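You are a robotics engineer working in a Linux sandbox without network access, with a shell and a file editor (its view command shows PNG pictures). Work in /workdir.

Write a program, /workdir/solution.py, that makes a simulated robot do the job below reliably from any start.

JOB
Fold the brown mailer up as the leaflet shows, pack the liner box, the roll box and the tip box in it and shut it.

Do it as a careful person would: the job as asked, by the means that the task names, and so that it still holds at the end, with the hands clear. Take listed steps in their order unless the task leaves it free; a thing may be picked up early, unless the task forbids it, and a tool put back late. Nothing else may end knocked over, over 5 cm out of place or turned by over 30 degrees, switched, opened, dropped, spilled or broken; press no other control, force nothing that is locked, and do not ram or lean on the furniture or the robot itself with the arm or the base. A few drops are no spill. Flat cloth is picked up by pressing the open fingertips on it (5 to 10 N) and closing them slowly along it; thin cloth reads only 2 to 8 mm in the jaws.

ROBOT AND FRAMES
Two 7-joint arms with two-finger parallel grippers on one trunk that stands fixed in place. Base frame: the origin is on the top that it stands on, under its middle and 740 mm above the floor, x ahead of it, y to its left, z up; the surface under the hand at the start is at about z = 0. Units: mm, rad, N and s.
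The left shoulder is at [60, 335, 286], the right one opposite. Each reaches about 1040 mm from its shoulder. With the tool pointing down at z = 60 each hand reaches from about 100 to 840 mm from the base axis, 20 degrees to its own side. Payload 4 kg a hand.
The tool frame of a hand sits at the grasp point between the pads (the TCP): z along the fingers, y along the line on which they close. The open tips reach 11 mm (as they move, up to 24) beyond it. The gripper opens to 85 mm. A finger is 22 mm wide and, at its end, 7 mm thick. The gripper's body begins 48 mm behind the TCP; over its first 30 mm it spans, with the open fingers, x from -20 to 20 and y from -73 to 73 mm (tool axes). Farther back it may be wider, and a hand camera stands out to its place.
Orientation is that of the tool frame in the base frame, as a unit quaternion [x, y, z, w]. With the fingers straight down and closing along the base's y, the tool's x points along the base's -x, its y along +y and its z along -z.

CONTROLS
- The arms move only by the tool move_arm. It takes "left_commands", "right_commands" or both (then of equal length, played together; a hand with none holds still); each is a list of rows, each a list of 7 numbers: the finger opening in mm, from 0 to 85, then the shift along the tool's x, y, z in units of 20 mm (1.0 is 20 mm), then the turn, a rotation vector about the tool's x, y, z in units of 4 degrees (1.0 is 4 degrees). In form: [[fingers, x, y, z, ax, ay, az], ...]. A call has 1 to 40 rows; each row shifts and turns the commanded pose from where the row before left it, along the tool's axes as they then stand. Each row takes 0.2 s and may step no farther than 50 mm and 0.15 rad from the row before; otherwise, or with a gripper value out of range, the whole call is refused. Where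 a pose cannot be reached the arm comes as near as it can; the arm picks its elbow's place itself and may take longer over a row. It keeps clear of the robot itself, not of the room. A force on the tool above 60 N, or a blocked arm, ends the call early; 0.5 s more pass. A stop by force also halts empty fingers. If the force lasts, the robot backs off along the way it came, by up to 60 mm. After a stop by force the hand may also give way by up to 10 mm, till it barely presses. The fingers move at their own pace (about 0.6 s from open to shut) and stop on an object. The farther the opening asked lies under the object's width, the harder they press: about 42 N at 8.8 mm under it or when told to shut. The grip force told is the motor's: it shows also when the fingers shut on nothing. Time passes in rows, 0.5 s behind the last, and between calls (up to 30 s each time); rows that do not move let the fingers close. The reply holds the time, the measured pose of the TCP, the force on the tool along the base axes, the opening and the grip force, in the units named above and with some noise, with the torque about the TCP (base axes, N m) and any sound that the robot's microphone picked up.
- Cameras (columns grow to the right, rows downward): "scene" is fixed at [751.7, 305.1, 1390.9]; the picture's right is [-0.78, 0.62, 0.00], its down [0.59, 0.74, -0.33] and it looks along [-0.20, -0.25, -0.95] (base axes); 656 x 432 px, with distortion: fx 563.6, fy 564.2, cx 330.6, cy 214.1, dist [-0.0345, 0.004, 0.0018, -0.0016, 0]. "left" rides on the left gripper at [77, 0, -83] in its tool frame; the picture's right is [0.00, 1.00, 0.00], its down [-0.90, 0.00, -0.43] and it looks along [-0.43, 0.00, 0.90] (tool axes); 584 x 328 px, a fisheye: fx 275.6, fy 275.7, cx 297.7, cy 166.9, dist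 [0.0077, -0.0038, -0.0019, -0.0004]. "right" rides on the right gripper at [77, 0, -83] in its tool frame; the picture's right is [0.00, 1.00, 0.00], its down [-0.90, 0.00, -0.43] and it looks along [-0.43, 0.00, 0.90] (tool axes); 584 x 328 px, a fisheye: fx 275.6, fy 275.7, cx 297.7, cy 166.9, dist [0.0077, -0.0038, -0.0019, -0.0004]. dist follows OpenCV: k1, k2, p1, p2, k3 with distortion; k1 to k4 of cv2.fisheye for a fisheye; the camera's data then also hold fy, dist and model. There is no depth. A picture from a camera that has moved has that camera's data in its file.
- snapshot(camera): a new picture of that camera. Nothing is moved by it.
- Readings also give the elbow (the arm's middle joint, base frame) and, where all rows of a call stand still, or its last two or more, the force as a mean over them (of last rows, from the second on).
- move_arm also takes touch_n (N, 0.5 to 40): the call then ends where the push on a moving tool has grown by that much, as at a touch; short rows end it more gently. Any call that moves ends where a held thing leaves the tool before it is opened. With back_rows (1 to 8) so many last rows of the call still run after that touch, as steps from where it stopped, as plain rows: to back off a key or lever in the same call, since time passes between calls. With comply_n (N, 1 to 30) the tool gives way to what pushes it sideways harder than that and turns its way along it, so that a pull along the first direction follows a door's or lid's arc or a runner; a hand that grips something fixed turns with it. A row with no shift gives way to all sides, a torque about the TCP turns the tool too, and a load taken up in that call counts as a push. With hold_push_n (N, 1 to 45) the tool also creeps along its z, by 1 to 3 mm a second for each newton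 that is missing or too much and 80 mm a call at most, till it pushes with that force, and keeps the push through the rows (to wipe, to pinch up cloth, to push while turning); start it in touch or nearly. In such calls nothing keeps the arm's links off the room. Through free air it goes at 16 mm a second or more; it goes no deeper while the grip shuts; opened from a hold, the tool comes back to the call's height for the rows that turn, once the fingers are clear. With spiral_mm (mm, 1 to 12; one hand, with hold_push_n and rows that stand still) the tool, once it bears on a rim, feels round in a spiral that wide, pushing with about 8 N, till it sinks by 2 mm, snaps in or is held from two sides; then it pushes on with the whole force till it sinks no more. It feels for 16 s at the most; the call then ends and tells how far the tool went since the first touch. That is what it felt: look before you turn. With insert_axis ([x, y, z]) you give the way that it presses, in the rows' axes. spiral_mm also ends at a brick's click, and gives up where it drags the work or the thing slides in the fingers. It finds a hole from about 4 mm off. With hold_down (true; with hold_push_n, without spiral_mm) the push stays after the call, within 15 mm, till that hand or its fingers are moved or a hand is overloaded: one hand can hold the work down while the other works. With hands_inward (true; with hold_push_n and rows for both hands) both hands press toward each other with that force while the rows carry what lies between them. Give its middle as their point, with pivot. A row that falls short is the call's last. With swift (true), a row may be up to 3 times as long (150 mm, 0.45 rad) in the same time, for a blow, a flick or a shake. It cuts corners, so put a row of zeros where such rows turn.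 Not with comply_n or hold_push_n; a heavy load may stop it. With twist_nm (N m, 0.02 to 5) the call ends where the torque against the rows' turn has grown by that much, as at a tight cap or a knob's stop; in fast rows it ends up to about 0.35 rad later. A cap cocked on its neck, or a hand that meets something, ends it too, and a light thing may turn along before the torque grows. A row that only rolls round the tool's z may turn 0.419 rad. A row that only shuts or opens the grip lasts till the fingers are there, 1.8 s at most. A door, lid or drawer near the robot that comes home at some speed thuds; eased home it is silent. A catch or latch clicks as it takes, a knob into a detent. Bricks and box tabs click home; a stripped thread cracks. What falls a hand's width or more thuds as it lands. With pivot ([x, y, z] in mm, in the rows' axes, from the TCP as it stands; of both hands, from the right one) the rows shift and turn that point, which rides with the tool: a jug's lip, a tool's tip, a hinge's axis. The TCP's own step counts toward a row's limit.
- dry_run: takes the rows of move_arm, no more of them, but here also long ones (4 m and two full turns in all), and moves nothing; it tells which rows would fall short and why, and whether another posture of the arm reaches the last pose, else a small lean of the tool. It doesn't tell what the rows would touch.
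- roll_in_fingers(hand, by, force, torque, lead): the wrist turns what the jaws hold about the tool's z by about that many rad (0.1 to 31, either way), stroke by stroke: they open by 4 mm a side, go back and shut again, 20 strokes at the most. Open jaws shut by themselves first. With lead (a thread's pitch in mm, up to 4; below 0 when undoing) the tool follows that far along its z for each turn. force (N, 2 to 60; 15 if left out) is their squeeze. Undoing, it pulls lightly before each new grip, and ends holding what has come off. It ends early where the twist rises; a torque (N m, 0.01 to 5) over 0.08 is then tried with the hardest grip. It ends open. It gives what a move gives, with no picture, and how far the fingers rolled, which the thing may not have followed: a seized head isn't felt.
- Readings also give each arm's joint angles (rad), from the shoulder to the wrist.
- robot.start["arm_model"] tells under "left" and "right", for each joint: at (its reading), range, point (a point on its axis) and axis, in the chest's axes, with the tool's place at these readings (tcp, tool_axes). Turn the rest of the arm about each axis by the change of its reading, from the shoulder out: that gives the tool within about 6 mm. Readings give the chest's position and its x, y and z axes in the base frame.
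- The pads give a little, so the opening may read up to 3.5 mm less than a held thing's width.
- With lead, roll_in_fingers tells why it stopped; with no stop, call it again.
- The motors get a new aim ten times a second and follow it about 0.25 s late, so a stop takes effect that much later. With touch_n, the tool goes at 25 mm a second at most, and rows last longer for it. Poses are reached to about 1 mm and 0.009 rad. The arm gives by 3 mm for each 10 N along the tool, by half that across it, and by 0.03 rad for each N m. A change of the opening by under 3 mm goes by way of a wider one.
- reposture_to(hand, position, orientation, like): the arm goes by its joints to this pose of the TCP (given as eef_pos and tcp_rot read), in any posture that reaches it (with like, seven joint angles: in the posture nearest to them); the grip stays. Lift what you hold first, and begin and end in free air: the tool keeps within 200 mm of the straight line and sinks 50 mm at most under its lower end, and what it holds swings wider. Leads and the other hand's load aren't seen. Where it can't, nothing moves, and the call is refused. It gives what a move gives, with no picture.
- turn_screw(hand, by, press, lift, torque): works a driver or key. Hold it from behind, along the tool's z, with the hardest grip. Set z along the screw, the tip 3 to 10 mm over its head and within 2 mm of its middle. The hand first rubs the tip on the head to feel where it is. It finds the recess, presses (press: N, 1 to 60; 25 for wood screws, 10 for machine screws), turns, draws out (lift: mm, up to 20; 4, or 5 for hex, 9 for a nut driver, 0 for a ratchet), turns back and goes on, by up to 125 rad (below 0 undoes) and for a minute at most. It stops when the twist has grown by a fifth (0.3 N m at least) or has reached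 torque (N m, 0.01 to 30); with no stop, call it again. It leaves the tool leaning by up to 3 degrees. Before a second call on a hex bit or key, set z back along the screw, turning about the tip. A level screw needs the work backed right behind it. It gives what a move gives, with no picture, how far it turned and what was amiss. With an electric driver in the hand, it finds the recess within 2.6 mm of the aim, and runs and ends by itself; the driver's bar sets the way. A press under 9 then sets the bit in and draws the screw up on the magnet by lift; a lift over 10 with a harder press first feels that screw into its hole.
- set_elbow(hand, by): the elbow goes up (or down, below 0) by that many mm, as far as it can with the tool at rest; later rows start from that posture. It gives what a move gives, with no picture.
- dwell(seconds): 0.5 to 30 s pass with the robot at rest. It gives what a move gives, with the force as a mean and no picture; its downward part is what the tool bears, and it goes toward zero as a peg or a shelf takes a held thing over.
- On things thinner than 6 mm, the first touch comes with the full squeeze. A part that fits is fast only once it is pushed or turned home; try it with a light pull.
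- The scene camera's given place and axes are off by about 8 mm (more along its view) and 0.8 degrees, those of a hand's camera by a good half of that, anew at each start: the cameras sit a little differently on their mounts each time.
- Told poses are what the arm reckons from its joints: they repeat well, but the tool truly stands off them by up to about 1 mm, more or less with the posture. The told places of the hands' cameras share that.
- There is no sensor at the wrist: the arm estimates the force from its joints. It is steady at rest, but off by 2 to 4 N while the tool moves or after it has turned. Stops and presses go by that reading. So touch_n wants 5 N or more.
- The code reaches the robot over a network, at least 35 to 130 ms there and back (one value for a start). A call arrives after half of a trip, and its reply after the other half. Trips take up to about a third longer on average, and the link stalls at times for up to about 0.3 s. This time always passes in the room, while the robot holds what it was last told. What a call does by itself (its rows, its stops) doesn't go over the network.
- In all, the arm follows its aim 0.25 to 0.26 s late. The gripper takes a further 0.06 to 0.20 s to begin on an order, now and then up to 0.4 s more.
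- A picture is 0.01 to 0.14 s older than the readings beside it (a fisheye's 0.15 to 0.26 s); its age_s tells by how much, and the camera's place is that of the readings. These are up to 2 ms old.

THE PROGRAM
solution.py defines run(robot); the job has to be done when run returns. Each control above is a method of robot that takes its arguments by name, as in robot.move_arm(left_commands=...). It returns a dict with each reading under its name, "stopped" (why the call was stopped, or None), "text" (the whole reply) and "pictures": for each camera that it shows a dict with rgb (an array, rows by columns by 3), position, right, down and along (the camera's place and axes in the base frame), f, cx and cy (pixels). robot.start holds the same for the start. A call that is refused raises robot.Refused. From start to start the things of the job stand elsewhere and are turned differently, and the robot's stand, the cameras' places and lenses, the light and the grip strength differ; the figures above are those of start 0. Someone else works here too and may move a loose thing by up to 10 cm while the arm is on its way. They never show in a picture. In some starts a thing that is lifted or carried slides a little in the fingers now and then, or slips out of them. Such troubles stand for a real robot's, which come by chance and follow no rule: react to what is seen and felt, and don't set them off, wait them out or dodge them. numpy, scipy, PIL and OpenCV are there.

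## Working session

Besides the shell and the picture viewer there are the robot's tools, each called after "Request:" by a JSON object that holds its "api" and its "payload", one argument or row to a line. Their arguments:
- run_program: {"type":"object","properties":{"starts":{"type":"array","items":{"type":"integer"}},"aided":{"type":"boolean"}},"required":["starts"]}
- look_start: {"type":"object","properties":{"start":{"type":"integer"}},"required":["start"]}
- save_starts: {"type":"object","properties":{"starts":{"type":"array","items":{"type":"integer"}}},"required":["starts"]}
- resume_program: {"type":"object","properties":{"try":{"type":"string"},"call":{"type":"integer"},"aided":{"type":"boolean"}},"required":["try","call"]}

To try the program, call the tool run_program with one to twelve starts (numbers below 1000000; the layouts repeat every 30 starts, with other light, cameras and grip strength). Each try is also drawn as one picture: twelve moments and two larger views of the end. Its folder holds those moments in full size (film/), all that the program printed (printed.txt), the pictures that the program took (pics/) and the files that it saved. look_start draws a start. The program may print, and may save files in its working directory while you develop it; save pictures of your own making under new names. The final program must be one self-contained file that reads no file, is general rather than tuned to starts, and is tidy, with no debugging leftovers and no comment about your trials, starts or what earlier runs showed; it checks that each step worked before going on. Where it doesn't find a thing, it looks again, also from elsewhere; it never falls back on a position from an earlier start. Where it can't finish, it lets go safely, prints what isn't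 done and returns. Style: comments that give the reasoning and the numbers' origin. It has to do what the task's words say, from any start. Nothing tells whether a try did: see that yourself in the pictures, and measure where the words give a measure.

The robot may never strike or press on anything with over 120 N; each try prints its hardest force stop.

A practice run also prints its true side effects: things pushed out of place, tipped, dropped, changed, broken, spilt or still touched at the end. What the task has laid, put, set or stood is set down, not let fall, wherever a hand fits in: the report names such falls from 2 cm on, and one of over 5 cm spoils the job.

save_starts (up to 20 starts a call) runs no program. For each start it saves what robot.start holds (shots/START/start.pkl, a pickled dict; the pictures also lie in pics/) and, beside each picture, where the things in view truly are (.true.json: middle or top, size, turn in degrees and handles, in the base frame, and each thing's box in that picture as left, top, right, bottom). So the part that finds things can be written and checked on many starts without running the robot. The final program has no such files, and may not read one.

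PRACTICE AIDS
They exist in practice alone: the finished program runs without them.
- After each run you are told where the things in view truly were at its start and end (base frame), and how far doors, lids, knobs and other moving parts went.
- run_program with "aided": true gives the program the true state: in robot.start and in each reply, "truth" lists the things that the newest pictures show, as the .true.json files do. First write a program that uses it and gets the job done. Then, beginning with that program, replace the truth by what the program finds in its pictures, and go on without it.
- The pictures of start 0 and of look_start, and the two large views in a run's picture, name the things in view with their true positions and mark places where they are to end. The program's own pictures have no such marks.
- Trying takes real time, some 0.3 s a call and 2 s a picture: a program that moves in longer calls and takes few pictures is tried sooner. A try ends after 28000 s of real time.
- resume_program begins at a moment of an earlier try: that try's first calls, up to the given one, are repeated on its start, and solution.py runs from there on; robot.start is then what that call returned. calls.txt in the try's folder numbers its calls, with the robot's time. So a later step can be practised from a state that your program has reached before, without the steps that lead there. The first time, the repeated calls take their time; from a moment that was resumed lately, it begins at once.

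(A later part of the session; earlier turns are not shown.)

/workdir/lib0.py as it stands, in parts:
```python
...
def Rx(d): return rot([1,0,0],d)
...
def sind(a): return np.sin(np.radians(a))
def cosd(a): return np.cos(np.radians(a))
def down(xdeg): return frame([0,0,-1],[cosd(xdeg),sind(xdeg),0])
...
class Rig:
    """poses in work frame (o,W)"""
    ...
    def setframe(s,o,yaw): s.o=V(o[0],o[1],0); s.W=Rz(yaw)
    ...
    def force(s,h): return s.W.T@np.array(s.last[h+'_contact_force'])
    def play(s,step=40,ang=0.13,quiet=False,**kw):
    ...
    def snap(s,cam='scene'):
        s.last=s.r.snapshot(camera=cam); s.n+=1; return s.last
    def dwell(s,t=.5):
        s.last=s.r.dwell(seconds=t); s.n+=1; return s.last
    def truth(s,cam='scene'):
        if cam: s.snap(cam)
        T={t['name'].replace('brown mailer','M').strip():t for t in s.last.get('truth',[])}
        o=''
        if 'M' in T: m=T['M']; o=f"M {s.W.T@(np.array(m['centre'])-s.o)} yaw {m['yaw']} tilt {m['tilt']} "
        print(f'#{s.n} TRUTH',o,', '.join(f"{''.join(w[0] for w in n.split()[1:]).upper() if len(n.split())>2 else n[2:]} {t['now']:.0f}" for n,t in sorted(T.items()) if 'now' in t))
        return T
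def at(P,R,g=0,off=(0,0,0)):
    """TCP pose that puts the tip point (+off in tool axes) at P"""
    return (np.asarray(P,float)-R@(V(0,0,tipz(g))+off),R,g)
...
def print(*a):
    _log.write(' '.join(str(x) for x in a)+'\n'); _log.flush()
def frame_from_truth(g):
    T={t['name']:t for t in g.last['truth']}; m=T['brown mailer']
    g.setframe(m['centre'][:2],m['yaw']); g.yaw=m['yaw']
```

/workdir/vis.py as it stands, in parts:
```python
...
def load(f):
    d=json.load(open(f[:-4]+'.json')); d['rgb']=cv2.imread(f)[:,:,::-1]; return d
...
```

```bash
cd /workdir; ./lg
```

```text
#1 l cmd [30. -200. 274.2] err [-0.1 -0.2 0.5] rot [-0.1 -0.1 0.1] F [-0.9 1.4 2.7] gap 0.0 22.7 
#1 r cmd [30. 108.8 258.8] err [-0. 0.1 -0.3] rot [0.1 -0.2 0.1] F [-1.2 3.3 1.4] gap 80.5 0.0 
#2 l cmd [30. -145. 34.2] err [0.5 1.2 0.1] rot [-0.1 -0.2 -0.1] F [-0.8 0.6 3.3] gap 0.0 22.2 
#2 r cmd [30. -38.9 41.6] err [-0.8 -0.5 -0.1] rot [0.1 -0.2 0.1] F [-0.7 2.4 3.5] gap 80.5 0.1 
#3 r cmd [30. -38.9 14.6] err [-0.9 -0.6 4.4] rot [-0.4 0. 0. ] F [-1.1 5.8 12.4] gap 82.0 3.6 
#4 l cmd [30. -151. 24.7] err [0.7 0.8 -0.2] rot [-0.1 -0.1 -0.1] F [-0.4 1.4 3.2] gap 0.0 22.5 
#5 l cmd [30. -142. 24.7] err [0.1 0. 0.2] rot [-0.1 -0.1 -0.1] F [-0.8 1.4 2.4] gap 0.0 22.3 
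#5 TRUTH M [0. 0. 2.] yaw 167.0,
#6 l cmd [30. -139. 24.7] err [0.7 -1.9 0.2] rot [-0.3 -0.2 0.1] F [1.2 -2.5 3.8] gap 0.0 18.7 
#6 TRUTH M [0. 0. 2.] yaw 167.0,
#7 l cmd [30. -139.5 26.8] err [0.7 -2. -0.4] rot [-0.3 -0.4 0.3] F [0.2 -3.1 1.9] gap 0.0 18.6 
#7 TRUTH M [0. 0. 2.] yaw 167.0, FW 2,
#8 l cmd [30. -140. 28.9] err [0.6 -2. -0.4] rot [-0.4 -0.1 0.1] F [0.7 -3. 0.7] gap 0.0 19.1 
#8 TRUTH M [0. 0. 2.] yaw 167.0, FW 3,
#9 l cmd [30. -140.4 30.9] err [0.8 -1.9 -0.2] rot [-0.4 -0.2 0.2] F [1.5 -2.6 -0.1] gap 0.0 18.8 
#9 TRUTH M [0. 0. 2.] yaw 167.0, FW 5,
#10 l cmd [30. -140.8 35. ] err [-0. 0.8 0.5] rot [0.1 -0.3 -0. ] F [0.4 1.2 2.4] gap 0.0 22.3 
#10 TRUTH M [0. 0. 2.] yaw 167.0,
#11 l cmd [30. -140.9 39.9] err [0.5 0.6 0.6] rot [-0.2 -0.3 0.1] F [-0.1 1.1 2.4] gap 0.0 22.4 
#11 TRUTH M [0. 0. 2.] yaw 167.0,
#12 l cmd [30. -140.4 44.6] err [0.2 0.5 0.4] rot [0. -0.1 0.1] F [-0.8 1.2 2.3] gap 0.0 22.3 
#12 TRUTH M [0. 0. 2.] yaw 167.0,
#13 l cmd [30. -132.3 34.3] err [0.5 0.9 0. ] rot [0.1 -0.1 -0.2] F [-0.2 2. 1.7] gap 0.0 22.5 
#13 TRUTH M [0. 0. 2.] yaw 167.0,
#14 TRUTH M [0. 0. 2.] yaw 167.0,
#15 TRUTH M [0. 0. 2.] yaw 167.0,
#16 TRUTH M [0. 0. 2.] yaw 167.0,
#17 TRUTH M [0. 0. 2.] yaw 167.0,
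#18 TRUTH M [0. 0. 2.] yaw 167.0,
#19 TRUTH M [0. 0. 2.] yaw 167.0,
#20 TRUTH M [0. 0. 2.] yaw 167.0,
#21 TRUTH M [0. 0. 2.] yaw 167.0,
#22 TRUTH M [0. 0. 2.] yaw 167.0,
#23 TRUTH M [0. 0. 2.] yaw 167.0,
#24 TRUTH M [-1. -0.2 2. ] yaw 167.0,
#25 TRUTH M [-1. -0.2 2. ] yaw 167.0,
#26 TRUTH M [-1. -0.2 2. ] yaw 167.0,
```

```bash
cd /workdir; cat > solution.py <<'E'
exec(open('/workdir/lib0.py').read())
def run(robot):
    g=Rig(robot); frame_from_truth(g)
    RH=Rx(-45)@down(-90); RL=down(90)
    g.play(right=[at((30,100,250),RH,80)],left=[at((30,-200,250),RL)])
    g.play(right=[at((30,-40,25),RH,80,(-11,0,0))],left=[at((30,-145,10),RL)])
    g.play(right=[at((30,-40,-9),RH,80,(-11,0,0))]*3,step=5)
    g.play(left=[at((30,-140,.3),RL,0,(11,0,0))]*3)
    for y in (-131,-125):
        g.play(left=[at((30,y,.3),RL,0,(11,0,0))]*3); g.truth(None)
    for a in (3,6,10,15,20,25,30):
        g.play(left=[at((30,-59-66*cosd(a),0.3+68*sind(a)),RL,0,(11,0,0))],step=5)
        g.truth(None)
    def arc(a,r=55): return at((30,-59-r*cosd(a),r*sind(a)),Rx(20)@RL,0,(11,0,0))
    g.play(left=[at((30,-122,30),Rx(10)@RL,0,(11,0,0)),arc(28,68),arc(28)],step=5); g.truth(None)
    a0=28
    for a in (45,70,90,105,120):
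        g.play(left=[arc(b) for b in np.linspace(a0,a,10)]); g.truth(None)
        g.play(left=[arc(b) for b in np.linspace(a,max(20,a-55),10)]); g.truth(None); a0=max(20,a-55)
    for i in range(3): g.dwell(20); g.truth(None)
    g.snap()
E
```

```text
(no output)
```

Request:
{"api": "run_program", "payload": {
  "starts": [16],
  "aided": true
}}

```text
start 16: the program ran to its end; ended at 108 s after 28 calls; force stops 0; side effects: parcel is still touched; picture: runs/009_start16/film.png
truly, at the start (base frame, mm): brown mailer middle [433.0, -4.0, 2.0], turned 167.0 degrees; liner box middle [147.0, 247.0, 8.0], turned 6.0 degrees; brown mailer inside top [432.0, -8.0, 3.0], turned 167.0 degrees; roll box middle [136.0, 10.0, 8.0], turned -66.0 degrees; tip box middle [685.0, -275.0, 8.0], turned -131.0 degrees; brown mailer lid middle [392.0, -187.0, 2.0], turned to -0.0 degrees (shut 90.0, open 0.0); brown mailer left lid wing middle [502.0, -212.0, 2.0], turned to 0.0 degrees (shut 90.0, open 0.0); brown mailer back wall middle [412.0, -96.0, 2.0], turned to -0.0 degrees (shut 90.0, open 0.0); brown mailer front wall middle [454.0, 88.0, 2.0], turned to 0.0 degrees (shut 90.0, open 0.0); brown mailer tuck flap middle [372.0, -274.0, 2.0], turned to -0.0 degrees (shut 90.0, open 0.0); brown mailer left back ear middle [531.0, -122.0, 2.0], turned to 0.0 degrees (shut 90.0, open 0.0); brown mailer left front ear middle [572.0, 60.0, 2.0], turned to -0.0 degrees (shut 90.0, open 0.0); brown mailer right lid wing middle [281.0, -162.0, 2.0], turned to 0.0 degrees (shut 90.0, open 0.0); brown mailer right front ear middle [336.0, 114.0, 2.0], turned to -0.0 degrees (shut 90.0, open 0.0); brown mailer right back ear middle [294.0, -68.0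, 2.0], turned to 0.0 degrees (shut 90.0, open 0.0); brown mailer left outer wall middle [564.0, -34.0, 2.0], turned to -0.0 degrees (shut 90.0, open 0.0)
truly, at the end (base frame, mm): brown mailer middle [434.0, -4.0, 2.0], turned 167.0 degrees; liner box middle [147.0, 247.0, 8.0], turned 6.0 degrees; brown mailer inside top [433.0, -8.0, 3.0], turned 167.0 degrees; roll box middle [136.0, 10.0, 8.0], turned -66.0 degrees; tip box middle [685.0, -275.0, 8.0], turned -131.0 degrees; brown mailer front wall middle [454.0, 88.0, 6.0], turned to 7.4 degrees (shut 90.0, open 0.0); brown mailer right front ear middle [336.0, 114.0, 6.0], turned to 0.0 degrees (shut 90.0, open 0.0); brown mailer right outer wall middle [303.0, 26.0, 2.0], turned to 0.0 degrees (shut 90.0, open 0.0); brown mailer back wall middle [413.0, -96.0, 2.0], turned to -0.0 degrees (shut 90.0, open 0.0); brown mailer right wall top middle [265.0, 34.0, 2.0], turned to -0.0 degrees (shut 90.0, open 0.0); brown mailer left front ear middle [572.0, 60.0, 6.0], turned to -0.0 degrees (shut 90.0, open 0.0); brown mailer right back ear middle [295.0, -68.0, 2.0], turned to 0.0 degrees (shut 90.0, open 0.0); brown mailer left outer wall middle [564.0, -33.0, 2.0], turned to 0.0 degrees (shut 90.0, open 0.0); brown mailer right inner wall middle [228.0, 43.0, 2.0], turned to -0.0 degrees (shut 90.0, open 0.0); brown mailer left back ear middle [531.0, -121.0, 2.0], turned to -0.0 degrees (shut 90.0, open 0.0); brown mailer left wall top middle [602.0, -42.0, 2.0], turned to -0.0 degrees (shut 90.0, open 0.0)
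truly, parts that move: brown mailer lid turns from 90 (shut) to 0 (open) degrees: -0 at the start, -0 to -0 on the way, -0 at the end; brown mailer left lid wing turns from 90 (shut) to 0 (open) degrees: 0 at the start, 0 to 0 on the way, 0 at the end; brown mailer back wall turns from 90 (shut) to 0 (open) degrees: -0 at the start, -0 to -0 on the way, -0 at the end; brown mailer front wall turns from 90 (shut) to 0 (open) degrees: 0 at the start, 0 to 27 on the way, 7.4 at the end; brown mailer tuck flap turns from 90 (shut) to 0 (open) degrees: -0 at the start, -0 to -0 on the way, -0 at the end; brown mailer left back ear turns from 90 (shut) to 0 (open) degrees: 0 at the start, 0 to 0 on the way, -0 at the end; brown mailer left front ear turns from 90 (shut) to 0 (open) degrees: -0 at the start, -0 to -0 on the way, -0 at the end; brown mailer right lid wing turns from 90 (shut) to 0 (open) degrees: 0 at the start, 0 to 0 on the way, 0 at the end
```

```bash
cd /workdir; ./lg
```

```text
#1 l cmd [30. -200. 274.2] err [0.3 0.2 -0.2] rot [0.1 -0.2 -0.1] F [-0.8 1.3 2.7] gap 0.0 22.7 
#1 r cmd [30. 108.8 258.8] err [-0.4 0.3 -0.1] rot [0.1 0. -0.2] F [-1. 3. 1.3] gap 80.5 0.0 
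#2 l cmd [30. -145. 34.2] err [0.3 0.4 0. ] rot [0.1 -0.2 -0.1] F [-0.5 1.2 2.8] gap 0.0 22.2 
#2 r cmd [30. -38.9 41.6] err [-0.6 0.4 -0. ] rot [0.1 -0.1 -0.2] F [-1. 1.5 2.8] gap 80.5 0.1 
#3 r cmd [30. -38.9 7.6] err [-1.5 -1.2 10.7] rot [-0.7 0.1 0. ] F [-2.2 3.9 21.7] gap 83.5 8.0 
#4 l cmd [30. -151. 24.5] err [1.1 0.3 0. ] rot [0.1 -0.2 -0.1] F [-0. 1.8 2.6] gap 0.0 22.5 
#5 l cmd [30. -142. 24.5] err [0.5 0.2 0.4] rot [0.1 -0.2 -0.1] F [-0.4 0.7 2.7] gap 0.0 22.3 
#5 TRUTH M [0. 0. 2.] yaw 167.0,
#6 l cmd [30. -136. 24.5] err [1. -4.7 0.5] rot [-0.4 -0.4 0.2] F [1.2 -7.9 4.1] gap 0.0 18.7 
#6 TRUTH M [0. 0. 2.] yaw 167.0,
#7 l cmd [30. -135.9 28.1] err [1.1 -4.8 -1. ] rot [-0.4 -0.4 0.2] F [0.7 -8.4 1.7] gap 0.0 19.3 
#7 TRUTH M [0. 0. 2.] yaw 167.0, FW 2,
#8 l cmd [30. -135.6 31.6] err [0.9 -4.8 -0.8] rot [-0.4 -0.4 0.2] F [0.6 -7.7 1.3] gap 0.0 19.4 
#8 TRUTH M [0. 0. 2.] yaw 167.0, FW 5,
#9 l cmd [30. -135. 36.3] err [1.1 -4.9 -0.9] rot [-0.4 -0.4 0.1] F [0.7 -7.2 1. ] gap 0.0 18.6 
#9 TRUTH M [0. 0. 2.] yaw 167.0, FW 8,
#10 l cmd [30. -133.8 42.1] err [1.1 -5. -1.4] rot [-0.4 -0.4 0.1] F [0.9 -6.8 -0.4] gap 0.0 18.6 
#10 TRUTH M [0. 0. 2.] yaw 167.0, FW 13,
#11 l cmd [30. -132. 47.8] err [1. -5.1 -1.3] rot [-0.5 -0.3 0.2] F [-0.4 -7.4 -0.9] gap 0.0 19.4 
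#11 TRUTH M [0. 0. 2.] yaw 167.0, FW 17,
#12 l cmd [30. -129.8 53.2] err [0.9 -5.4 -1.3] rot [-0.6 -0.6 0.2] F [0.4 -7.9 0.8] gap 0.0 18.6 
#12 TRUTH M [0. 0. 2.] yaw 167.0, FW 22,
#13 l cmd [30. -127.2 58.5] err [1.1 -5. -0.5] rot [-0.4 -0.4 0.2] F [-0.2 -7.4 1.9] gap 0.0 18.9 
#13 TRUTH M [0. 0. 2.] yaw 167.0, FW 27,
#14 l cmd [30. -126.2 44.8] err [0.8 0.2 0.1] rot [-0. -0. -0.] F [0.4 2.1 2.5] gap 0.0 22.6 
#14 TRUTH M [0. 0. 2.] yaw 167.0, FW 7,
#15 l cmd [30. -116.5 57.9] err [0. 0.2 -0.2] rot [-0. -0. -0.] F [-0.4 1.3 2. ] gap 0.0 22.6 
#15 TRUTH M [0. 0. 2.] yaw 167.0, FW 7,
#16 l cmd [30. -129.3 37.8] err [0.6 0.4 0.5] rot [-0. -0. -0.] F [0.2 2.1 2. ] gap 0.0 22.1 
#16 TRUTH M [0. 0. 2.] yaw 167.0, FW 7,
#17 l cmd [30. -96.4 70.7] err [0.2 -0.2 0.7] rot [-0. -0. -0.] F [0.5 2.1 1.6] gap 0.0 22.5 
#17 TRUTH M [0. 0. 2.] yaw 167.0, FW 7,
#18 l cmd [30. -129.3 37.8] err [1. 0.2 0.2] rot [-0. -0. -0.] F [-1.5 2.8 2.5] gap 0.0 22.3 
#18 TRUTH M [0. 0. 2.] yaw 167.0, FW 7,
#19 l cmd [30. -77.6 74. ] err [0. 0.4 0.1] rot [-0. -0. -0.] F [-0.1 1.4 0.4] gap 0.0 22.3 
#19 TRUTH M [0. 0. 2.] yaw 167.0, FW 7,
#20 l cmd [30. -122.7 50.5] err [0.8 -0.1 0.2] rot [0. -0. 0.1] F [-1.2 2.4 2.5] gap 0.0 22.4 
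#20 TRUTH M [0. 0. 2.] yaw 167.0, FW 7,
#21 l cmd [30. -63.4 72.1] err [0.3 0.5 -0. ] rot [-0. -0. -0.] F [0.2 1.5 2.5] gap 0.0 22.6 
#21 TRUTH M [0. 0. 2.] yaw 167.0, FW 7,
#22 l cmd [30. -113. 61.1] err [0.7 0.4 0.6] rot [-0. -0. -0.] F [-1.2 2.4 2.2] gap 0.0 22.0 
#22 TRUTH M [0. 0. 2.] yaw 167.0, FW 7,
#23 l cmd [30. -50.1 66.6] err [0.3 0.6 0.1] rot [-0. -0. -0.] F [-0.7 0.9 2.5] gap 0.0 22.3 
#23 TRUTH M [0. 0. 2.] yaw 167.0, FW 7,
#24 l cmd [30. -100.9 68.8] err [0.6 1. 0.2] rot [-0. -0. -0.] F [-0.8 1.8 1.2] gap 0.0 22.3 
#24 TRUTH M [0. 0. 2.] yaw 167.0, FW 7,
#25 TRUTH M [-1. -0.2 2. ] yaw 167.0, FW 7,
#26 TRUTH M [-1. -0.2 2. ] yaw 167.0, FW 7,
#27 TRUTH M [-1. -0.2 2. ] yaw 167.0, FW 7,
```

```bash
cd /workdir; cat > solution.py <<'E'
exec(open('/workdir/lib0.py').read())
def run(robot):
    g=Rig(robot); frame_from_truth(g)
    RH=Rx(-45)@down(-90); RL=down(90)
    g.play(right=[at((30,100,250),RH,80)],left=[at((30,-200,250),RL)],quiet=True)
    g.play(right=[at((30,-35,25),RH,80,(-11,0,0))],left=[at((30,-145,10),RL)],quiet=True)
    g.play(right=[at((30,-35,-9),RH,80,(-11,0,0))]*3,step=5)
    P=lambda y,z,t=0: at((30,y,z),Rx(t)@RL,0,(11,0,0))
    g.play(left=[P(-140,.3)]*2+[P(-131,.3),P(-125,.3),P(-125,.3)]+[P(-59-66*cosd(a),.3+68*sind(a)) for a in (3,6,10,15,20,25,30)]); g.truth(None)
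    for y,z,t in [(-112,36,0),(-108,37,0),(-100,37,5),(-92,37,10),(-85,37,15)]:
        g.play(left=[P(y,z,t)]*2); g.truth(None)
    def arc(a,r=48): return P(-59-r*cosd(a)-1.5*sind(a),r*sind(a)+1.5,15)
    a0=55
    for a in (70,90,105,120,135):
        g.play(left=[arc(b) for b in np.linspace(a0,a,10)]); g.truth(None)
        g.play(left=[arc(b) for b in np.linspace(a,max(25,a-70),10)],quiet=True); g.truth(None); a0=max(25,a-70)
    for i in range(3): g.dwell(20); g.truth(None)
    g.snap()
E
```

```text
(no output)
```

Request:
{"api": "run_program", "payload": {
  "starts": [16],
  "aided": true
}}

```text
start 16: the program ran to its end; ended at 104 s after 23 calls; force stops 0; side effects: parcel is still touched; picture: runs/010_start16/film.png
truly, at the start (base frame, mm): brown mailer middle [433.0, -4.0, 2.0], turned 167.0 degrees; liner box middle [147.0, 247.0, 8.0], turned 6.0 degrees; brown mailer inside top [432.0, -8.0, 3.0], turned 167.0 degrees; roll box middle [136.0, 10.0, 8.0], turned -66.0 degrees; tip box middle [685.0, -275.0, 8.0], turned -131.0 degrees; brown mailer lid middle [392.0, -187.0, 2.0], turned to -0.0 degrees (shut 90.0, open 0.0); brown mailer left lid wing middle [502.0, -212.0, 2.0], turned to 0.0 degrees (shut 90.0, open 0.0); brown mailer back wall middle [412.0, -96.0, 2.0], turned to -0.0 degrees (shut 90.0, open 0.0); brown mailer front wall middle [454.0, 88.0, 2.0], turned to 0.0 degrees (shut 90.0, open 0.0); brown mailer tuck flap middle [372.0, -274.0, 2.0], turned to -0.0 degrees (shut 90.0, open 0.0); brown mailer left back ear middle [531.0, -122.0, 2.0], turned to 0.0 degrees (shut 90.0, open 0.0); brown mailer left front ear middle [572.0, 60.0, 2.0], turned to -0.0 degrees (shut 90.0, open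 0.0); brown mailer right lid wing middle [281.0, -162.0, 2.0], turned to 0.0 degrees (shut 90.0, open 0.0); brown mailer right front ear middle [336.0, 114.0, 2.0], turned to -0.0 degrees (shut 90.0, open 0.0); brown mailer right back ear middle [294.0, -68.0, 2.0], turned to 0.0 degrees (shut 90.0, open 0.0); brown mailer left outer wall middle [564.0, -34.0, 2.0], turned to -0.0 degrees (shut 90.0, open 0.0)
truly, at the end (base frame, mm): brown mailer middle [434.0, -4.0, 2.0], turned 167.0 degrees; liner box middle [147.0, 247.0, 8.0], turned 6.0 degrees; brown mailer inside top [433.0, -8.0, 3.0], turned 167.0 degrees; roll box middle [136.0, 10.0, 8.0], turned -66.0 degrees; tip box middle [685.0, -275.0, 8.0], turned -131.0 degrees; brown mailer front wall middle [455.0, 87.0, 6.0], turned to 7.1 degrees (shut 90.0, open 0.0); brown mailer right front ear middle [337.0, 114.0, 6.0], turned to 0.0 degrees (shut 90.0, open 0.0); brown mailer right outer wall middle [303.0, 26.0, 2.0], turned to 0.0 degrees (shut 90.0, open 0.0); brown mailer back wall middle [412.0, -97.0, 2.0], turned to -0.0 degrees (shut 90.0, open 0.0); brown mailer right wall top middle [265.0, 35.0, 2.0], turned to -0.0 degrees (shut 90.0, open 0.0); brown mailer right back ear middle [294.0, -68.0, 2.0], turned to 0.0 degrees (shut 90.0, open 0.0); brown mailer left front ear middle [573.0, 59.0, 6.0], turned to -0.0 degrees (shut 90.0, open 0.0); brown mailer left outer wall middle [564.0, -35.0, 2.0], turned to 0.1 degrees (shut 90.0, open 0.0); brown mailer right inner wall middle [228.0, 43.0, 2.0], turned to -0.0 degrees (shut 90.0, open 0.0); brown mailer left back ear middle [531.0, -123.0, 2.0], turned to -0.0 degrees (shut 90.0, open 0.0); brown mailer left wall top middle [602.0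, -44.0, 2.0], turned to -0.0 degrees (shut 90.0, open 0.0)
truly, parts that move: brown mailer lid turns from 90 (shut) to 0 (open) degrees: -0 at the start, -0 to -0 on the way, -0 at the end; brown mailer left lid wing turns from 90 (shut) to 0 (open) degrees: 0 at the start, 0 to 0 on the way, 0 at the end; brown mailer back wall turns from 90 (shut) to 0 (open) degrees: -0 at the start, -0 to -0 on the way, -0 at the end; brown mailer front wall turns from 90 (shut) to 0 (open) degrees: 0 at the start, 0 to 26.7 on the way, 7.1 at the end; brown mailer tuck flap turns from 90 (shut) to 0 (open) degrees: -0 at the start, -0 to -0 on the way, -0 at the end; brown mailer left back ear turns from 90 (shut) to 0 (open) degrees: 0 at the start, 0 to 0 on the way, -0 at the end; brown mailer left front ear turns from 90 (shut) to 0 (open) degrees: -0 at the start, -0 to -0 on the way, -0 at the end; brown mailer right lid wing turns from 90 (shut) to 0 (open) degrees: 0 at the start, 0 to 0 on the way, 0 at the end
```

```bash
cd /workdir; ./lg
```

```text
#3 r cmd [30. -33.9 7.6] err [-0.5 -1.4 10.3] rot [-0.6 -0.1 0.3] F [-0.5 5.3 22.1] gap 83.5 7.7 
#4 l cmd [30. -127.2 58.5] err [0.7 -5.4 -0.5] rot [-0.5 -0.3 0.2] F [0.5 -8.4 2.6] gap 0.0 18.8 
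#4 TRUTH M [0. 0. 2.] yaw 167.0, FW 27,
#5 l cmd [30. -123. 60.2] err [0.4 0.5 0.5] rot [0. -0.2 -0.1] F [-0.4 0.3 2.4] gap 0.0 22.7 
#5 TRUTH M [-0.2 1. 2. ] yaw 167.0, FW 7,
#6 l cmd [30. -119. 61.2] err [0. 0. 0.2] rot [0.4 -0.2 0. ] F [-0.6 -2.3 2. ] gap 0.0 22.4 
#6 TRUTH M [-0.2 1. 2. ] yaw 167.0, FW 7,
#7 l cmd [30. -113.1 60.1] err [0.2 0.5 -0. ] rot [0.1 -0.1 -0. ] F [-0.8 1.3 1.5] gap 0.0 22.4 
#7 TRUTH M [-0.2 1. 2. ] yaw 167.0, FW 7,
#8 l cmd [30. -107. 58.9] err [-0. 0.2 0.6] rot [0.1 -0.1 -0. ] F [-1.3 0.6 2.5] gap 0.0 23.2 
#8 TRUTH M [-0.2 1. 2. ] yaw 167.0, FW 7,
#9 l cmd [30. -101.9 57.5] err [0.8 0.2 -0. ] rot [0.2 -0.2 -0.1] F [0.7 1.3 2.2] gap 0.0 22.2 
#9 TRUTH M [-0.2 1. 2. ] yaw 167.0, FW 7,
#10 l cmd [30. -93.7 67.1] err [0.7 0.1 0.1] rot [0.2 -0.2 -0.1] F [-1.3 1.2 2.1] gap 0.0 22.2 
#10 TRUTH M [-0.2 1. 2. ] yaw 167.0, FW 7,
#11 TRUTH M [-0.2 1. 2. ] yaw 167.0, FW 7,
#12 l cmd [30. -77.4 70. ] err [0.3 1. 0.4] rot [0.1 -0.2 -0. ] F [-1.1 1.1 2.7] gap 0.0 22.3 
#12 TRUTH M [-0.2 1. 2. ] yaw 167.0, FW 7,
#13 TRUTH M [-0.2 1. 2. ] yaw 167.0, FW 7,
#14 l cmd [30. -64.9 68.4] err [0.3 0.1 -0.5] rot [0.2 -0.2 -0.1] F [-0.1 1.5 2.1] gap 0.0 22.1 
#14 TRUTH M [-0.2 1. 2. ] yaw 167.0, FW 7,
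#15 TRUTH M [-0.2 1. 2. ] yaw 167.0, FW 7,
#16 l cmd [30. -53.2 63.6] err [0.7 -0.2 -0.2] rot [0.2 -0.3 0. ] F [-1.4 0.2 1.4] gap 0.0 22.6 
#16 TRUTH M [-0.2 1. 2. ] yaw 167.0, FW 7,
#17 TRUTH M [-0.2 1. 2. ] yaw 167.0, FW 7,
#18 l cmd [30. -43. 56.] err [-0.4 -0.9 1.7] rot [0.9 0. 0.4] F [-1.3 -1.5 4.1] gap 0.0 22.7 
#18 TRUTH M [-1.2 0.7 2. ] yaw 167.0, FW 7,
#19 TRUTH M [-1.2 0.7 2. ] yaw 167.0, FW 7,
#20 TRUTH M [-1.2 0.7 2. ] yaw 167.0, FW 7,
#21 TRUTH M [-1. -0.2 2. ] yaw 167.0, FW 7,
#22 TRUTH M [-1. -0.2 2. ] yaw 167.0, FW 7,
```

```bash
cd /workdir; cat > solution.py <<'E'
exec(open('/workdir/lib0.py').read())
def run(robot):
    g=Rig(robot); frame_from_truth(g)
    RH=Rx(-45)@down(-90); RL=down(90)
    g.play(right=[at((30,100,250),RH,80)],left=[at((30,-200,250),RL)],quiet=True)
    g.play(right=[at((30,-35,25),RH,80,(-11,0,0))],left=[at((30,-145,10),RL)],quiet=True)
    g.play(right=[at((30,-35,-9),RH,80,(-11,0,0))]*3,step=5)
    P=lambda y,z,t=0: at((30,y,z),Rx(t)@RL,0,(11,0,0))
    pol=lambda r,a,t=0: P(-59-r*cosd(a),1+r*sind(a),t)
    g.play(left=[P(-140,.3)]*2+[P(-131,.3),P(-125,.3),P(-125,.3)]+[pol(66,a) for a in (3,6,10,15,20,25,30,35,40,45)]); g.truth(None)
    g.play(left=[pol(72,43),pol(78,40),pol(80,25),pol(80,4,10)]); g.truth(None)
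    g.play(left=[pol(68,4,15),pol(64,10,15),pol(60,20,15),pol(56,30,15),pol(52,40,15)]); g.truth(None)
    def arc(a,r=50): return P(-59-r*cosd(a)-1.5*sind(a),r*sind(a)+1.5,15)
    a0=40
    for a in (70,90,105,120,135):
        g.play(left=[arc(b) for b in np.linspace(a0,a,10)]); g.truth(None)
        g.play(left=[arc(b) for b in np.linspace(a,max(15,a-70),10)],quiet=True); g.truth(None); a0=max(25,a-70)
    for i in range(3): g.dwell(20); g.truth(None)
    g.snap()
E
```

```text
(no output)
```

Request:
{"api": "run_program", "payload": {
  "starts": [16],
  "aided": true
}}

```text
start 16: the program ran to its end; ended at 103 s after 20 calls; force stops 0; side effects: parcel is still touched; parcel front is still touched; picture: runs/011_start16/film.png
truly, at the start (base frame, mm): brown mailer middle [433.0, -4.0, 2.0], turned 167.0 degrees; liner box middle [147.0, 247.0, 8.0], turned 6.0 degrees; brown mailer inside top [432.0, -8.0, 3.0], turned 167.0 degrees; roll box middle [136.0, 10.0, 8.0], turned -66.0 degrees; tip box middle [685.0, -275.0, 8.0], turned -131.0 degrees; brown mailer lid middle [392.0, -187.0, 2.0], turned to -0.0 degrees (shut 90.0, open 0.0); brown mailer left lid wing middle [502.0, -212.0, 2.0], turned to 0.0 degrees (shut 90.0, open 0.0); brown mailer back wall middle [412.0, -96.0, 2.0], turned to -0.0 degrees (shut 90.0, open 0.0); brown mailer front wall middle [454.0, 88.0, 2.0], turned to 0.0 degrees (shut 90.0, open 0.0); brown mailer tuck flap middle [372.0, -274.0, 2.0], turned to -0.0 degrees (shut 90.0, open 0.0); brown mailer left back ear middle [531.0, -122.0, 2.0], turned to 0.0 degrees (shut 90.0, open 0.0); brown mailer left front ear middle [572.0, 60.0, 2.0], turned to -0.0 degrees (shut 90.0,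 open 0.0); brown mailer right lid wing middle [281.0, -162.0, 2.0], turned to 0.0 degrees (shut 90.0, open 0.0); brown mailer right front ear middle [336.0, 114.0, 2.0], turned to -0.0 degrees (shut 90.0, open 0.0); brown mailer right back ear middle [294.0, -68.0, 2.0], turned to 0.0 degrees (shut 90.0, open 0.0); brown mailer left outer wall middle [564.0, -34.0, 2.0], turned to -0.0 degrees (shut 90.0, open 0.0)
truly, at the end (base frame, mm): brown mailer middle [434.0, -5.0, 2.0], turned 167.0 degrees; liner box middle [147.0, 247.0, 8.0], turned 6.0 degrees; brown mailer inside top [433.0, -9.0, 3.0], turned 167.0 degrees; roll box middle [136.0, 10.0, 8.0], turned -66.0 degrees; tip box middle [685.0, -275.0, 8.0], turned -131.0 degrees; brown mailer front wall middle [451.0, 65.0, 34.0], turned to 67.7 degrees (shut 90.0, open 0.0); brown mailer right front ear middle [332.0, 92.0, 33.0], turned to 0.0 degrees (shut 90.0, open 0.0); brown mailer right outer wall middle [304.0, 25.0, 2.0], turned to 0.0 degrees (shut 90.0, open 0.0); brown mailer back wall middle [413.0, -98.0, 2.0], turned to -0.0 degrees (shut 90.0, open 0.0); brown mailer right wall top middle [266.0, 34.0, 2.0], turned to -0.0 degrees (shut 90.0, open 0.0); brown mailer left front ear middle [569.0, 37.0, 33.0], turned to 0.0 degrees (shut 90.0, open 0.0); brown mailer right back ear middle [295.0, -69.0, 2.0], turned to 0.0 degrees (shut 90.0, open 0.0); brown mailer left outer wall middle [565.0, -36.0, 2.0], turned to 0.0 degrees (shut 90.0, open 0.0); brown mailer right inner wall middle [229.0, 42.0, 2.0], turned to -0.0 degrees (shut 90.0, open 0.0); brown mailer left back ear middle [531.0, -123.0, 2.0], turned to 0.0 degrees (shut 90.0, open 0.0); brown mailer left wall top middle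 [603.0, -44.0, 2.0], turned to -0.0 degrees (shut 90.0, open 0.0)
truly, parts that move: brown mailer lid turns from 90 (shut) to 0 (open) degrees: -0 at the start, -0 to -0 on the way, -0 at the end; brown mailer left lid wing turns from 90 (shut) to 0 (open) degrees: 0 at the start, 0 to 0 on the way, 0 at the end; brown mailer back wall turns from 90 (shut) to 0 (open) degrees: -0 at the start, -0 to -0 on the way, -0 at the end; brown mailer front wall turns from 90 (shut) to 0 (open) degrees: 0 at the start, 0 to 115.9 on the way, 67.7 at the end; brown mailer tuck flap turns from 90 (shut) to 0 (open) degrees: -0 at the start, -0 to -0 on the way, -0 at the end; brown mailer left back ear turns from 90 (shut) to 0 (open) degrees: 0 at the start, 0 to 0 on the way, 0 at the end; brown mailer left front ear turns from 90 (shut) to 0 (open) degrees: -0 at the start, -0 to -0 on the way, 0 at the end; brown mailer right lid wing turns from 90 (shut) to 0 (open) degrees: 0 at the start, 0 to 0 on the way, 0 at the end
```

```bash
cd /workdir; ./lg
```

```text
#3 r cmd [30. -33.9 7.6] err [-0.5 -1.4 10.3] rot [-0.6 -0.1 0.3] F [-0.5 5.3 22.1] gap 83.5 7.7 
#4 l cmd [30. -116.7 71.9] err [0.5 -5.5 0.8] rot [-0.6 -0.4 0.2] F [0.9 -7.9 5.8] gap 0.0 18.8 
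#4 TRUTH M [0. 0. 2.] yaw 167.0, FW 42,
#5 l cmd [30. -153.8 28.5] err [1.1 0.2 0.4] rot [0.2 -0.2 -0.1] F [0.3 2. 0.6] gap 0.0 22.7 
#5 TRUTH M [0. 0. 2.] yaw 167.0, FW 15,
#6 l cmd [30. -115.7 55. ] err [-0.3 -3.5 0.7] rot [-0.2 -0.2 0.1] F [-0.3 -5.4 3.3] gap 0.0 18.7 
#6 TRUTH M [0. 0. 2.] yaw 167.0, FW 48,
#7 l cmd [30. -94.4 69. ] err [-0.3 -1.3 -0. ] rot [-0.1 -0.1 0.1] F [-1.2 -1.7 1.4] gap 0.0 19.3 
#7 TRUTH M [0. 0. 2.] yaw 167.0, FW 70,
#8 TRUTH M [0. 0. 2.] yaw 167.0, FW 38,
#9 l cmd [30. -77.4 72. ] err [0.5 -1.4 0.1] rot [-0.3 -0.3 -0.2] F [1.6 -2.4 1.1] gap 0.0 18.9 
#9 TRUTH M [0. 0. 2.] yaw 167.0, FW 88,
#10 TRUTH M [0. 0. 2.] yaw 167.0, FW 43,
#11 l cmd [30. -64.4 70.3] err [0.2 -1.6 1.7] rot [-0.2 -0.2 -0.1] F [0.8 -1.3 3.9] gap 0.0 19.2 
#11 TRUTH M [0. 0. 2.] yaw 167.0, FW 102,
#12 TRUTH M [0. 0. 2.] yaw 167.0, FW 50,
#13 l cmd [30. -52.2 65.3] err [0.1 -4.8 3.8] rot [-0.3 -0.2 0. ] F [0.7 -7. 7.8] gap 0.0 19.5 
#13 TRUTH M [0. 0. 2.] yaw 167.0, FW 113,
#14 TRUTH M [0. 0. 2.] yaw 167.0, FW 58,
#15 l cmd [30. -41.6 57.4] err [-0.8 -10.7 10. ] rot [-0.6 -0.2 0.3] F [4.9 -19.7 25.6] gap 0.0 19.2 
#15 TRUTH M [-1.6 2.7 2. ] yaw 167.0, FW 116,
#16 TRUTH M [-1.6 2.7 2. ] yaw 167.0, FW 66,
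#17 TRUTH M [-1.4 1.7 2. ] yaw 167.0, FW 67,
#18 TRUTH M [-1.4 1.7 2. ] yaw 167.0, FW 67,
#19 TRUTH M [-1.2 0.7 2. ] yaw 167.0, FW 68,
```

```bash
cd /workdir; cat > solution.py <<'E'
exec(open('/workdir/lib0.py').read())
def run(robot):
    g=Rig(robot); g.setframe((433,-4),167); g.g['right']=80
    RH=Rx(-50)@down(-90); RL=down(90)
    P=lambda y,z,t=0: at((30,y,z),Rx(t)@RL,0,(11,0,0))
    g.play(right=[at((30,-35,25),RH,80,(-11,0,0)),at((30,55,25),RH,80,(-11,0,0))],quiet=True)
    g.play(right=[at((30,55,-6),RH,80,(-11,0,0))]*3,step=5)
    def arc(a,r=50): return P(-59-r*cosd(a)-1.5*sind(a),r*sind(a)+1.5-1.5*cosd(a),25)
    a0=35
    for a in (115,130,145,160,170,178):
        g.play(left=[arc(b) for b in np.linspace(a0,a,10)]+[arc(a)]*2); g.truth(None)
        g.play(left=[arc(b) for b in np.linspace(a,40,10)],quiet=True); g.truth(None); a0=40
    for i in range(3): g.dwell(20); g.truth(None)
    g.snap()
E
```

```text
(no output)
```

Request:
{"api": "resume_program", "payload": {
  "try": "011_start16",
  "call": 12,
  "aided": true
}}

```text
start 16: the program ran to its end; ended at 131 s after 18 calls; force stops 0; side effects: parcel is still touched; picture: runs/012_start16/film.png
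truly, at the start (base frame, mm): brown mailer middle [433.0, -4.0, 2.0], turned 167.0 degrees; liner box middle [147.0, 247.0, 8.0], turned 6.0 degrees; brown mailer inside top [432.0, -8.0, 3.0], turned 167.0 degrees; roll box middle [136.0, 10.0, 8.0], turned -66.0 degrees; tip box middle [685.0, -275.0, 8.0], turned -131.0 degrees; brown mailer lid middle [392.0, -187.0, 2.0], turned to -0.0 degrees (shut 90.0, open 0.0); brown mailer left lid wing middle [502.0, -212.0, 2.0], turned to 0.0 degrees (shut 90.0, open 0.0); brown mailer back wall middle [412.0, -96.0, 2.0], turned to -0.0 degrees (shut 90.0, open 0.0); brown mailer front wall middle [454.0, 88.0, 2.0], turned to 0.0 degrees (shut 90.0, open 0.0); brown mailer tuck flap middle [372.0, -274.0, 2.0], turned to -0.0 degrees (shut 90.0, open 0.0); brown mailer left back ear middle [531.0, -122.0, 2.0], turned to 0.0 degrees (shut 90.0, open 0.0); brown mailer left front ear middle [572.0, 60.0, 2.0], turned to -0.0 degrees (shut 90.0, open 0.0); brown mailer right lid wing middle [281.0, -162.0, 2.0], turned to 0.0 degrees (shut 90.0, open 0.0); brown mailer right front ear middle [336.0, 114.0, 2.0], turned to -0.0 degrees (shut 90.0, open 0.0); brown mailer right back ear middle [294.0, -68.0, 2.0], turned to 0.0 degrees (shut 90.0, open 0.0); brown mailer left outer wall middle [564.0, -34.0, 2.0], turned to -0.0 degrees (shut 90.0, open 0.0)
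truly, at the end (base frame, mm): brown mailer middle [426.0, -29.0, 2.0], turned 169.0 degrees; liner box middle [147.0, 247.0, 8.0], turned 6.0 degrees; brown mailer inside top [425.0, -33.0, 3.0], turned 169.0 degrees; roll box middle [136.0, 10.0, 8.0], turned -66.0 degrees; tip box middle [685.0, -275.0, 8.0], turned -131.0 degrees; brown mailer back wall middle [407.0, -122.0, 2.0], turned to 0.0 degrees (shut 90.0, open 0.0); brown mailer front wall middle [439.0, 35.0, 36.0], turned to 79.4 degrees (shut 90.0, open 0.0); brown mailer right outer wall middle [295.0, -3.0, 2.0], turned to 0.0 degrees (shut 90.0, open 0.0); brown mailer right back ear middle [289.0, -96.0, 2.0], turned to 0.1 degrees (shut 90.0, open 0.0); brown mailer right front ear middle [321.0, 63.0, 34.0], turned to -9.0 degrees (shut 90.0, open 0.0); brown mailer right wall top middle [256.0, 5.0, 2.0], turned to -0.0 degrees (shut 90.0, open 0.0); brown mailer lid middle [389.0, -213.0, 2.0], turned to -0.0 degrees (shut 90.0, open 0.0); brown mailer left front ear middle [558.0, 16.0, 34.0], turned to -9.0 degrees (shut 90.0, open 0.0); brown mailer left back ear middle [527.0, -144.0, 2.0], turned to 0.0 degrees (shut 90.0, open 0.0); brown mailer left outer wall middle [557.0, -55.0, 2.0], turned to 0.0 degrees (shut 90.0, open 0.0); brown mailer right lid wing middle [278.0, -190.0, 2.0], turned to 0.1 degrees (shut 90.0, open 0.0)
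truly, parts that move: brown mailer lid turns from 90 (shut) to 0 (open) degrees: -0 at the start, -0 to -0 on the way, -0 at the end; brown mailer left lid wing turns from 90 (shut) to 0 (open) degrees: 0 at the start, 0 to 0 on the way, 0 at the end; brown mailer back wall turns from 90 (shut) to 0 (open) degrees: -0 at the start, -0 to -0 on the way, 0 at the end; brown mailer front wall turns from 90 (shut) to 0 (open) degrees: 0 at the start, 0 to 145.6 on the way, 79.4 at the end; brown mailer tuck flap turns from 90 (shut) to 0 (open) degrees: -0 at the start, -0 to -0 on the way, -0 at the end; brown mailer left back ear turns from 90 (shut) to 0 (open) degrees: 0 at the start, 0 to 0 on the way, 0 at the end; brown mailer left front ear turns from 90 (shut) to 0 (open) degrees: -0 at the start, -22.1 to -0 on the way, -9 at the end; brown mailer right lid wing turns from 90 (shut) to 0 (open) degrees: 0 at the start, 0 to 0.1 on the way, 0.1 at the end
```

```bash
cd /workdir; ./lg
```

```text
 TEXT ['the right upper arm leant on something, up to 9 N']
#2 r cmd [30. 57.5 10.5] err [0.3 -3.8 8.3] rot [-0.7 0.1 0.4] F [-1.4 -5. 21.4] gap 81.2 2.3 
#3 l cmd [30. -59.4 64.7] err [-0.3 0.2 0.8] rot [-0.2 0.2 -0.1] F [-0.7 -1.1 2.5] gap 0.0 18.8 
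#3 TRUTH M [1.4 25. 2. ] yaw 169.0, FW 85,
#4 TRUTH M [1.4 25. 2. ] yaw 169.0, FW 50,
#5 l cmd [30. -48.2 58.1] err [-0.6 -0.6 1.8] rot [-0.2 0.2 -0.1] F [0.3 -1.7 3.6] gap 0.0 18.9 
#5 TRUTH M [1.4 25. 2. ] yaw 169.0, FW 99,
#6 TRUTH M [1.4 25. 2. ] yaw 169.0, FW 52,
#7 l cmd [30. -39.1 48.7] err [-1.3 -0. 2.3] rot [-0.1 0.5 -0. ] F [-2. -0.9 6.1] gap 0.0 18.8 
#7 TRUTH M [1.4 25. 2. ] yaw 169.0, FW 116,
#8 TRUTH M [1.4 25. 2. ] yaw 169.0, FW 58,
#9 l cmd [30. -32.7 37.3] err [-1.5 0.1 3.9] rot [0. 0.5 -0.1] F [-0.7 -1.9 10.5] gap 0.0 18.5 
#9 TRUTH M [1.4 25. 2. ] yaw 169.0, FW 135, LFE -1, RFE -1,
#10 TRUTH M [1.4 25. 2. ] yaw 169.0, FW 69, LFE -1, RFE -1,
#11 l cmd [30. -30.2 28.9] err [-1.3 -0.1 8.9] rot [0.4 0.6 -0.2] F [2. -3.2 20.8] gap 0.0 19.2 
#11 TRUTH M [1.4 25. 2. ] yaw 169.0, FW 142, LFE -13, RFE -13,
#12 TRUTH M [1.4 25. 2. ] yaw 169.0, FW 75, LFE -1, RFE -1,
#13 l cmd [30. -29.3 22. ] err [-1.1 -0.3 13.5] rot [0.8 0.8 -0.5] F [5.4 -5.4 32.1] gap 0.0 19.1 
#13 TRUTH M [1.4 25. 2. ] yaw 169.0, FW 146, LFE -22, RFE -22,
#14 TRUTH M [1.4 25. 2. ] yaw 169.0, FW 80, LFE -9, RFE -9,
#15 TRUTH M [1.2 25.9 2. ] yaw 169.0, FW 79, LFE -9, RFE -9,
#16 TRUTH M [1.2 25.9 2. ] yaw 169.0, FW 79, LFE -9, RFE -9,
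#17 TRUTH M [1.2 25.9 2. ] yaw 169.0, FW 79, LFE -9, RFE -9,
```

```bash
cd /workdir; head -20 runs/012_start16/calls.txt | tr '\n' ';'; cat >> lib0.py <<'E'
import pickle,glob
class Spy:
    def __init__(s,r,g): s.r=r; s.g=g; s.Refused=r.Refused; s.start=r.start
    def __getattr__(s,k): return getattr(s.r,k)
_states={}
def save(g):
    _states[g.n]={k:pickle.loads(pickle.dumps(v)) for k,v in g.__dict__.items() if k not in('r','last')}
    pickle.dump(_states,open('states.pkl','wb'))
def restore(g,run,call):
    S=pickle.load(open(glob.glob(f'/workdir/runs/{run}*/states.pkl')[0],'rb'))
    _states.update({k:v for k,v in S.items() if k<=call}); g.__dict__.update(S[call])
for _n in('play','snap','dwell'):
    def _w(f):
        def h(s,*a,**k):
            r=f(s,*a,**k); save(s); return r
        return h
    setattr(Rig,_n,_w(getattr(Rig,_n)))
E
cat > solution.py <<'E'
exec(open('/workdir/lib0.py').read())
def run(robot):
    g=Rig(robot); frame_from_truth(g)
    RH=Rx(-40)@down(-90); RL=down(90)
    g.play(right=[at((30,100,250),RH,80)],left=[at((30,-200,250),RL)],quiet=True)
    g.play(right=[at((30,-35,25),RH,80,(-11,0,0))],left=[at((30,-145,10),RL)],quiet=True)
    g.play(right=[at((30,-35,-9),RH,80,(-11,0,0))]*3,step=5)
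    P=lambda y,z,t=0: at((30,y,z),Rx(t)@RL,0,(11,0,0))
    pol=lambda r,a,t=0: P(-59-r*cosd(a),1+r*sind(a),t)
    g.play(left=[P(-140,.3)]*2+[P(-131,.3),P(-125,.3),P(-125,.3)]+[pol(66,a) for a in (3,6,10,15,20,25,30,35,40,45)]); g.truth(None)
    g.play(left=[pol(72,43),pol(78,40),pol(80,25),pol(80,4,10)]); g.truth(None)
    def arc(a,r=55): return P(-59-r*cosd(a)-1.5*sind(a),r*sind(a)+1.5-1.5*cosd(a),25)
    g.play(left=[pol(68,4,15),pol(64,10,15),pol(60,20,15),pol(56,30,15),arc(45),arc(60),arc(80)]); g.truth(None)
    g.play(left=[arc(60),arc(40),arc(20,80)]); g.truth(None)
    g.play(right=[at((30,-35,25),RH,80,(-11,0,0)),at((30,60,25),RH,80,(-11,0,0))],quiet=True)
    g.play(right=[at((30,60,-6),RH,80,(-11,0,0))]*3,step=5)
    for a,w in ((120,0),(120,0),(120,30),(120,90),(140,0),(160,0),(175,0),(190,0)):
        g.play(left=[arc(b) for b in np.linspace(30,a,12)]+[arc(a)]*2); g.truth(None)
        for i in range(w//30): g.dwell(30); print('F',g.force('left'))
        g.play(left=[arc(b) for b in np.linspace(a,20,10)],quiet=True); g.truth(None)
    for i in range(3): g.dwell(30); g.truth(None)
E
```

```text
1 4.0 s move_arm;2 6.8 s move_arm;3 9.1 s move_arm;4 12.6 s move_arm;5 14.3 s move_arm;6 15.8 s move_arm;7 18.3 s move_arm;8 20.9 s move_arm;9 23.4 s move_arm;10 25.9 s move_arm;11 28.5 s move_arm;12 31.0 s move_arm;13 32.1 s move_arm;14 36.4 s move_arm;15 39.5 s move_arm;16 42.1 s move_arm;17 45.0 s move_arm;18 47.6 s move_arm;19 50.5 s move_arm;20 53.0 s move_arm;
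```

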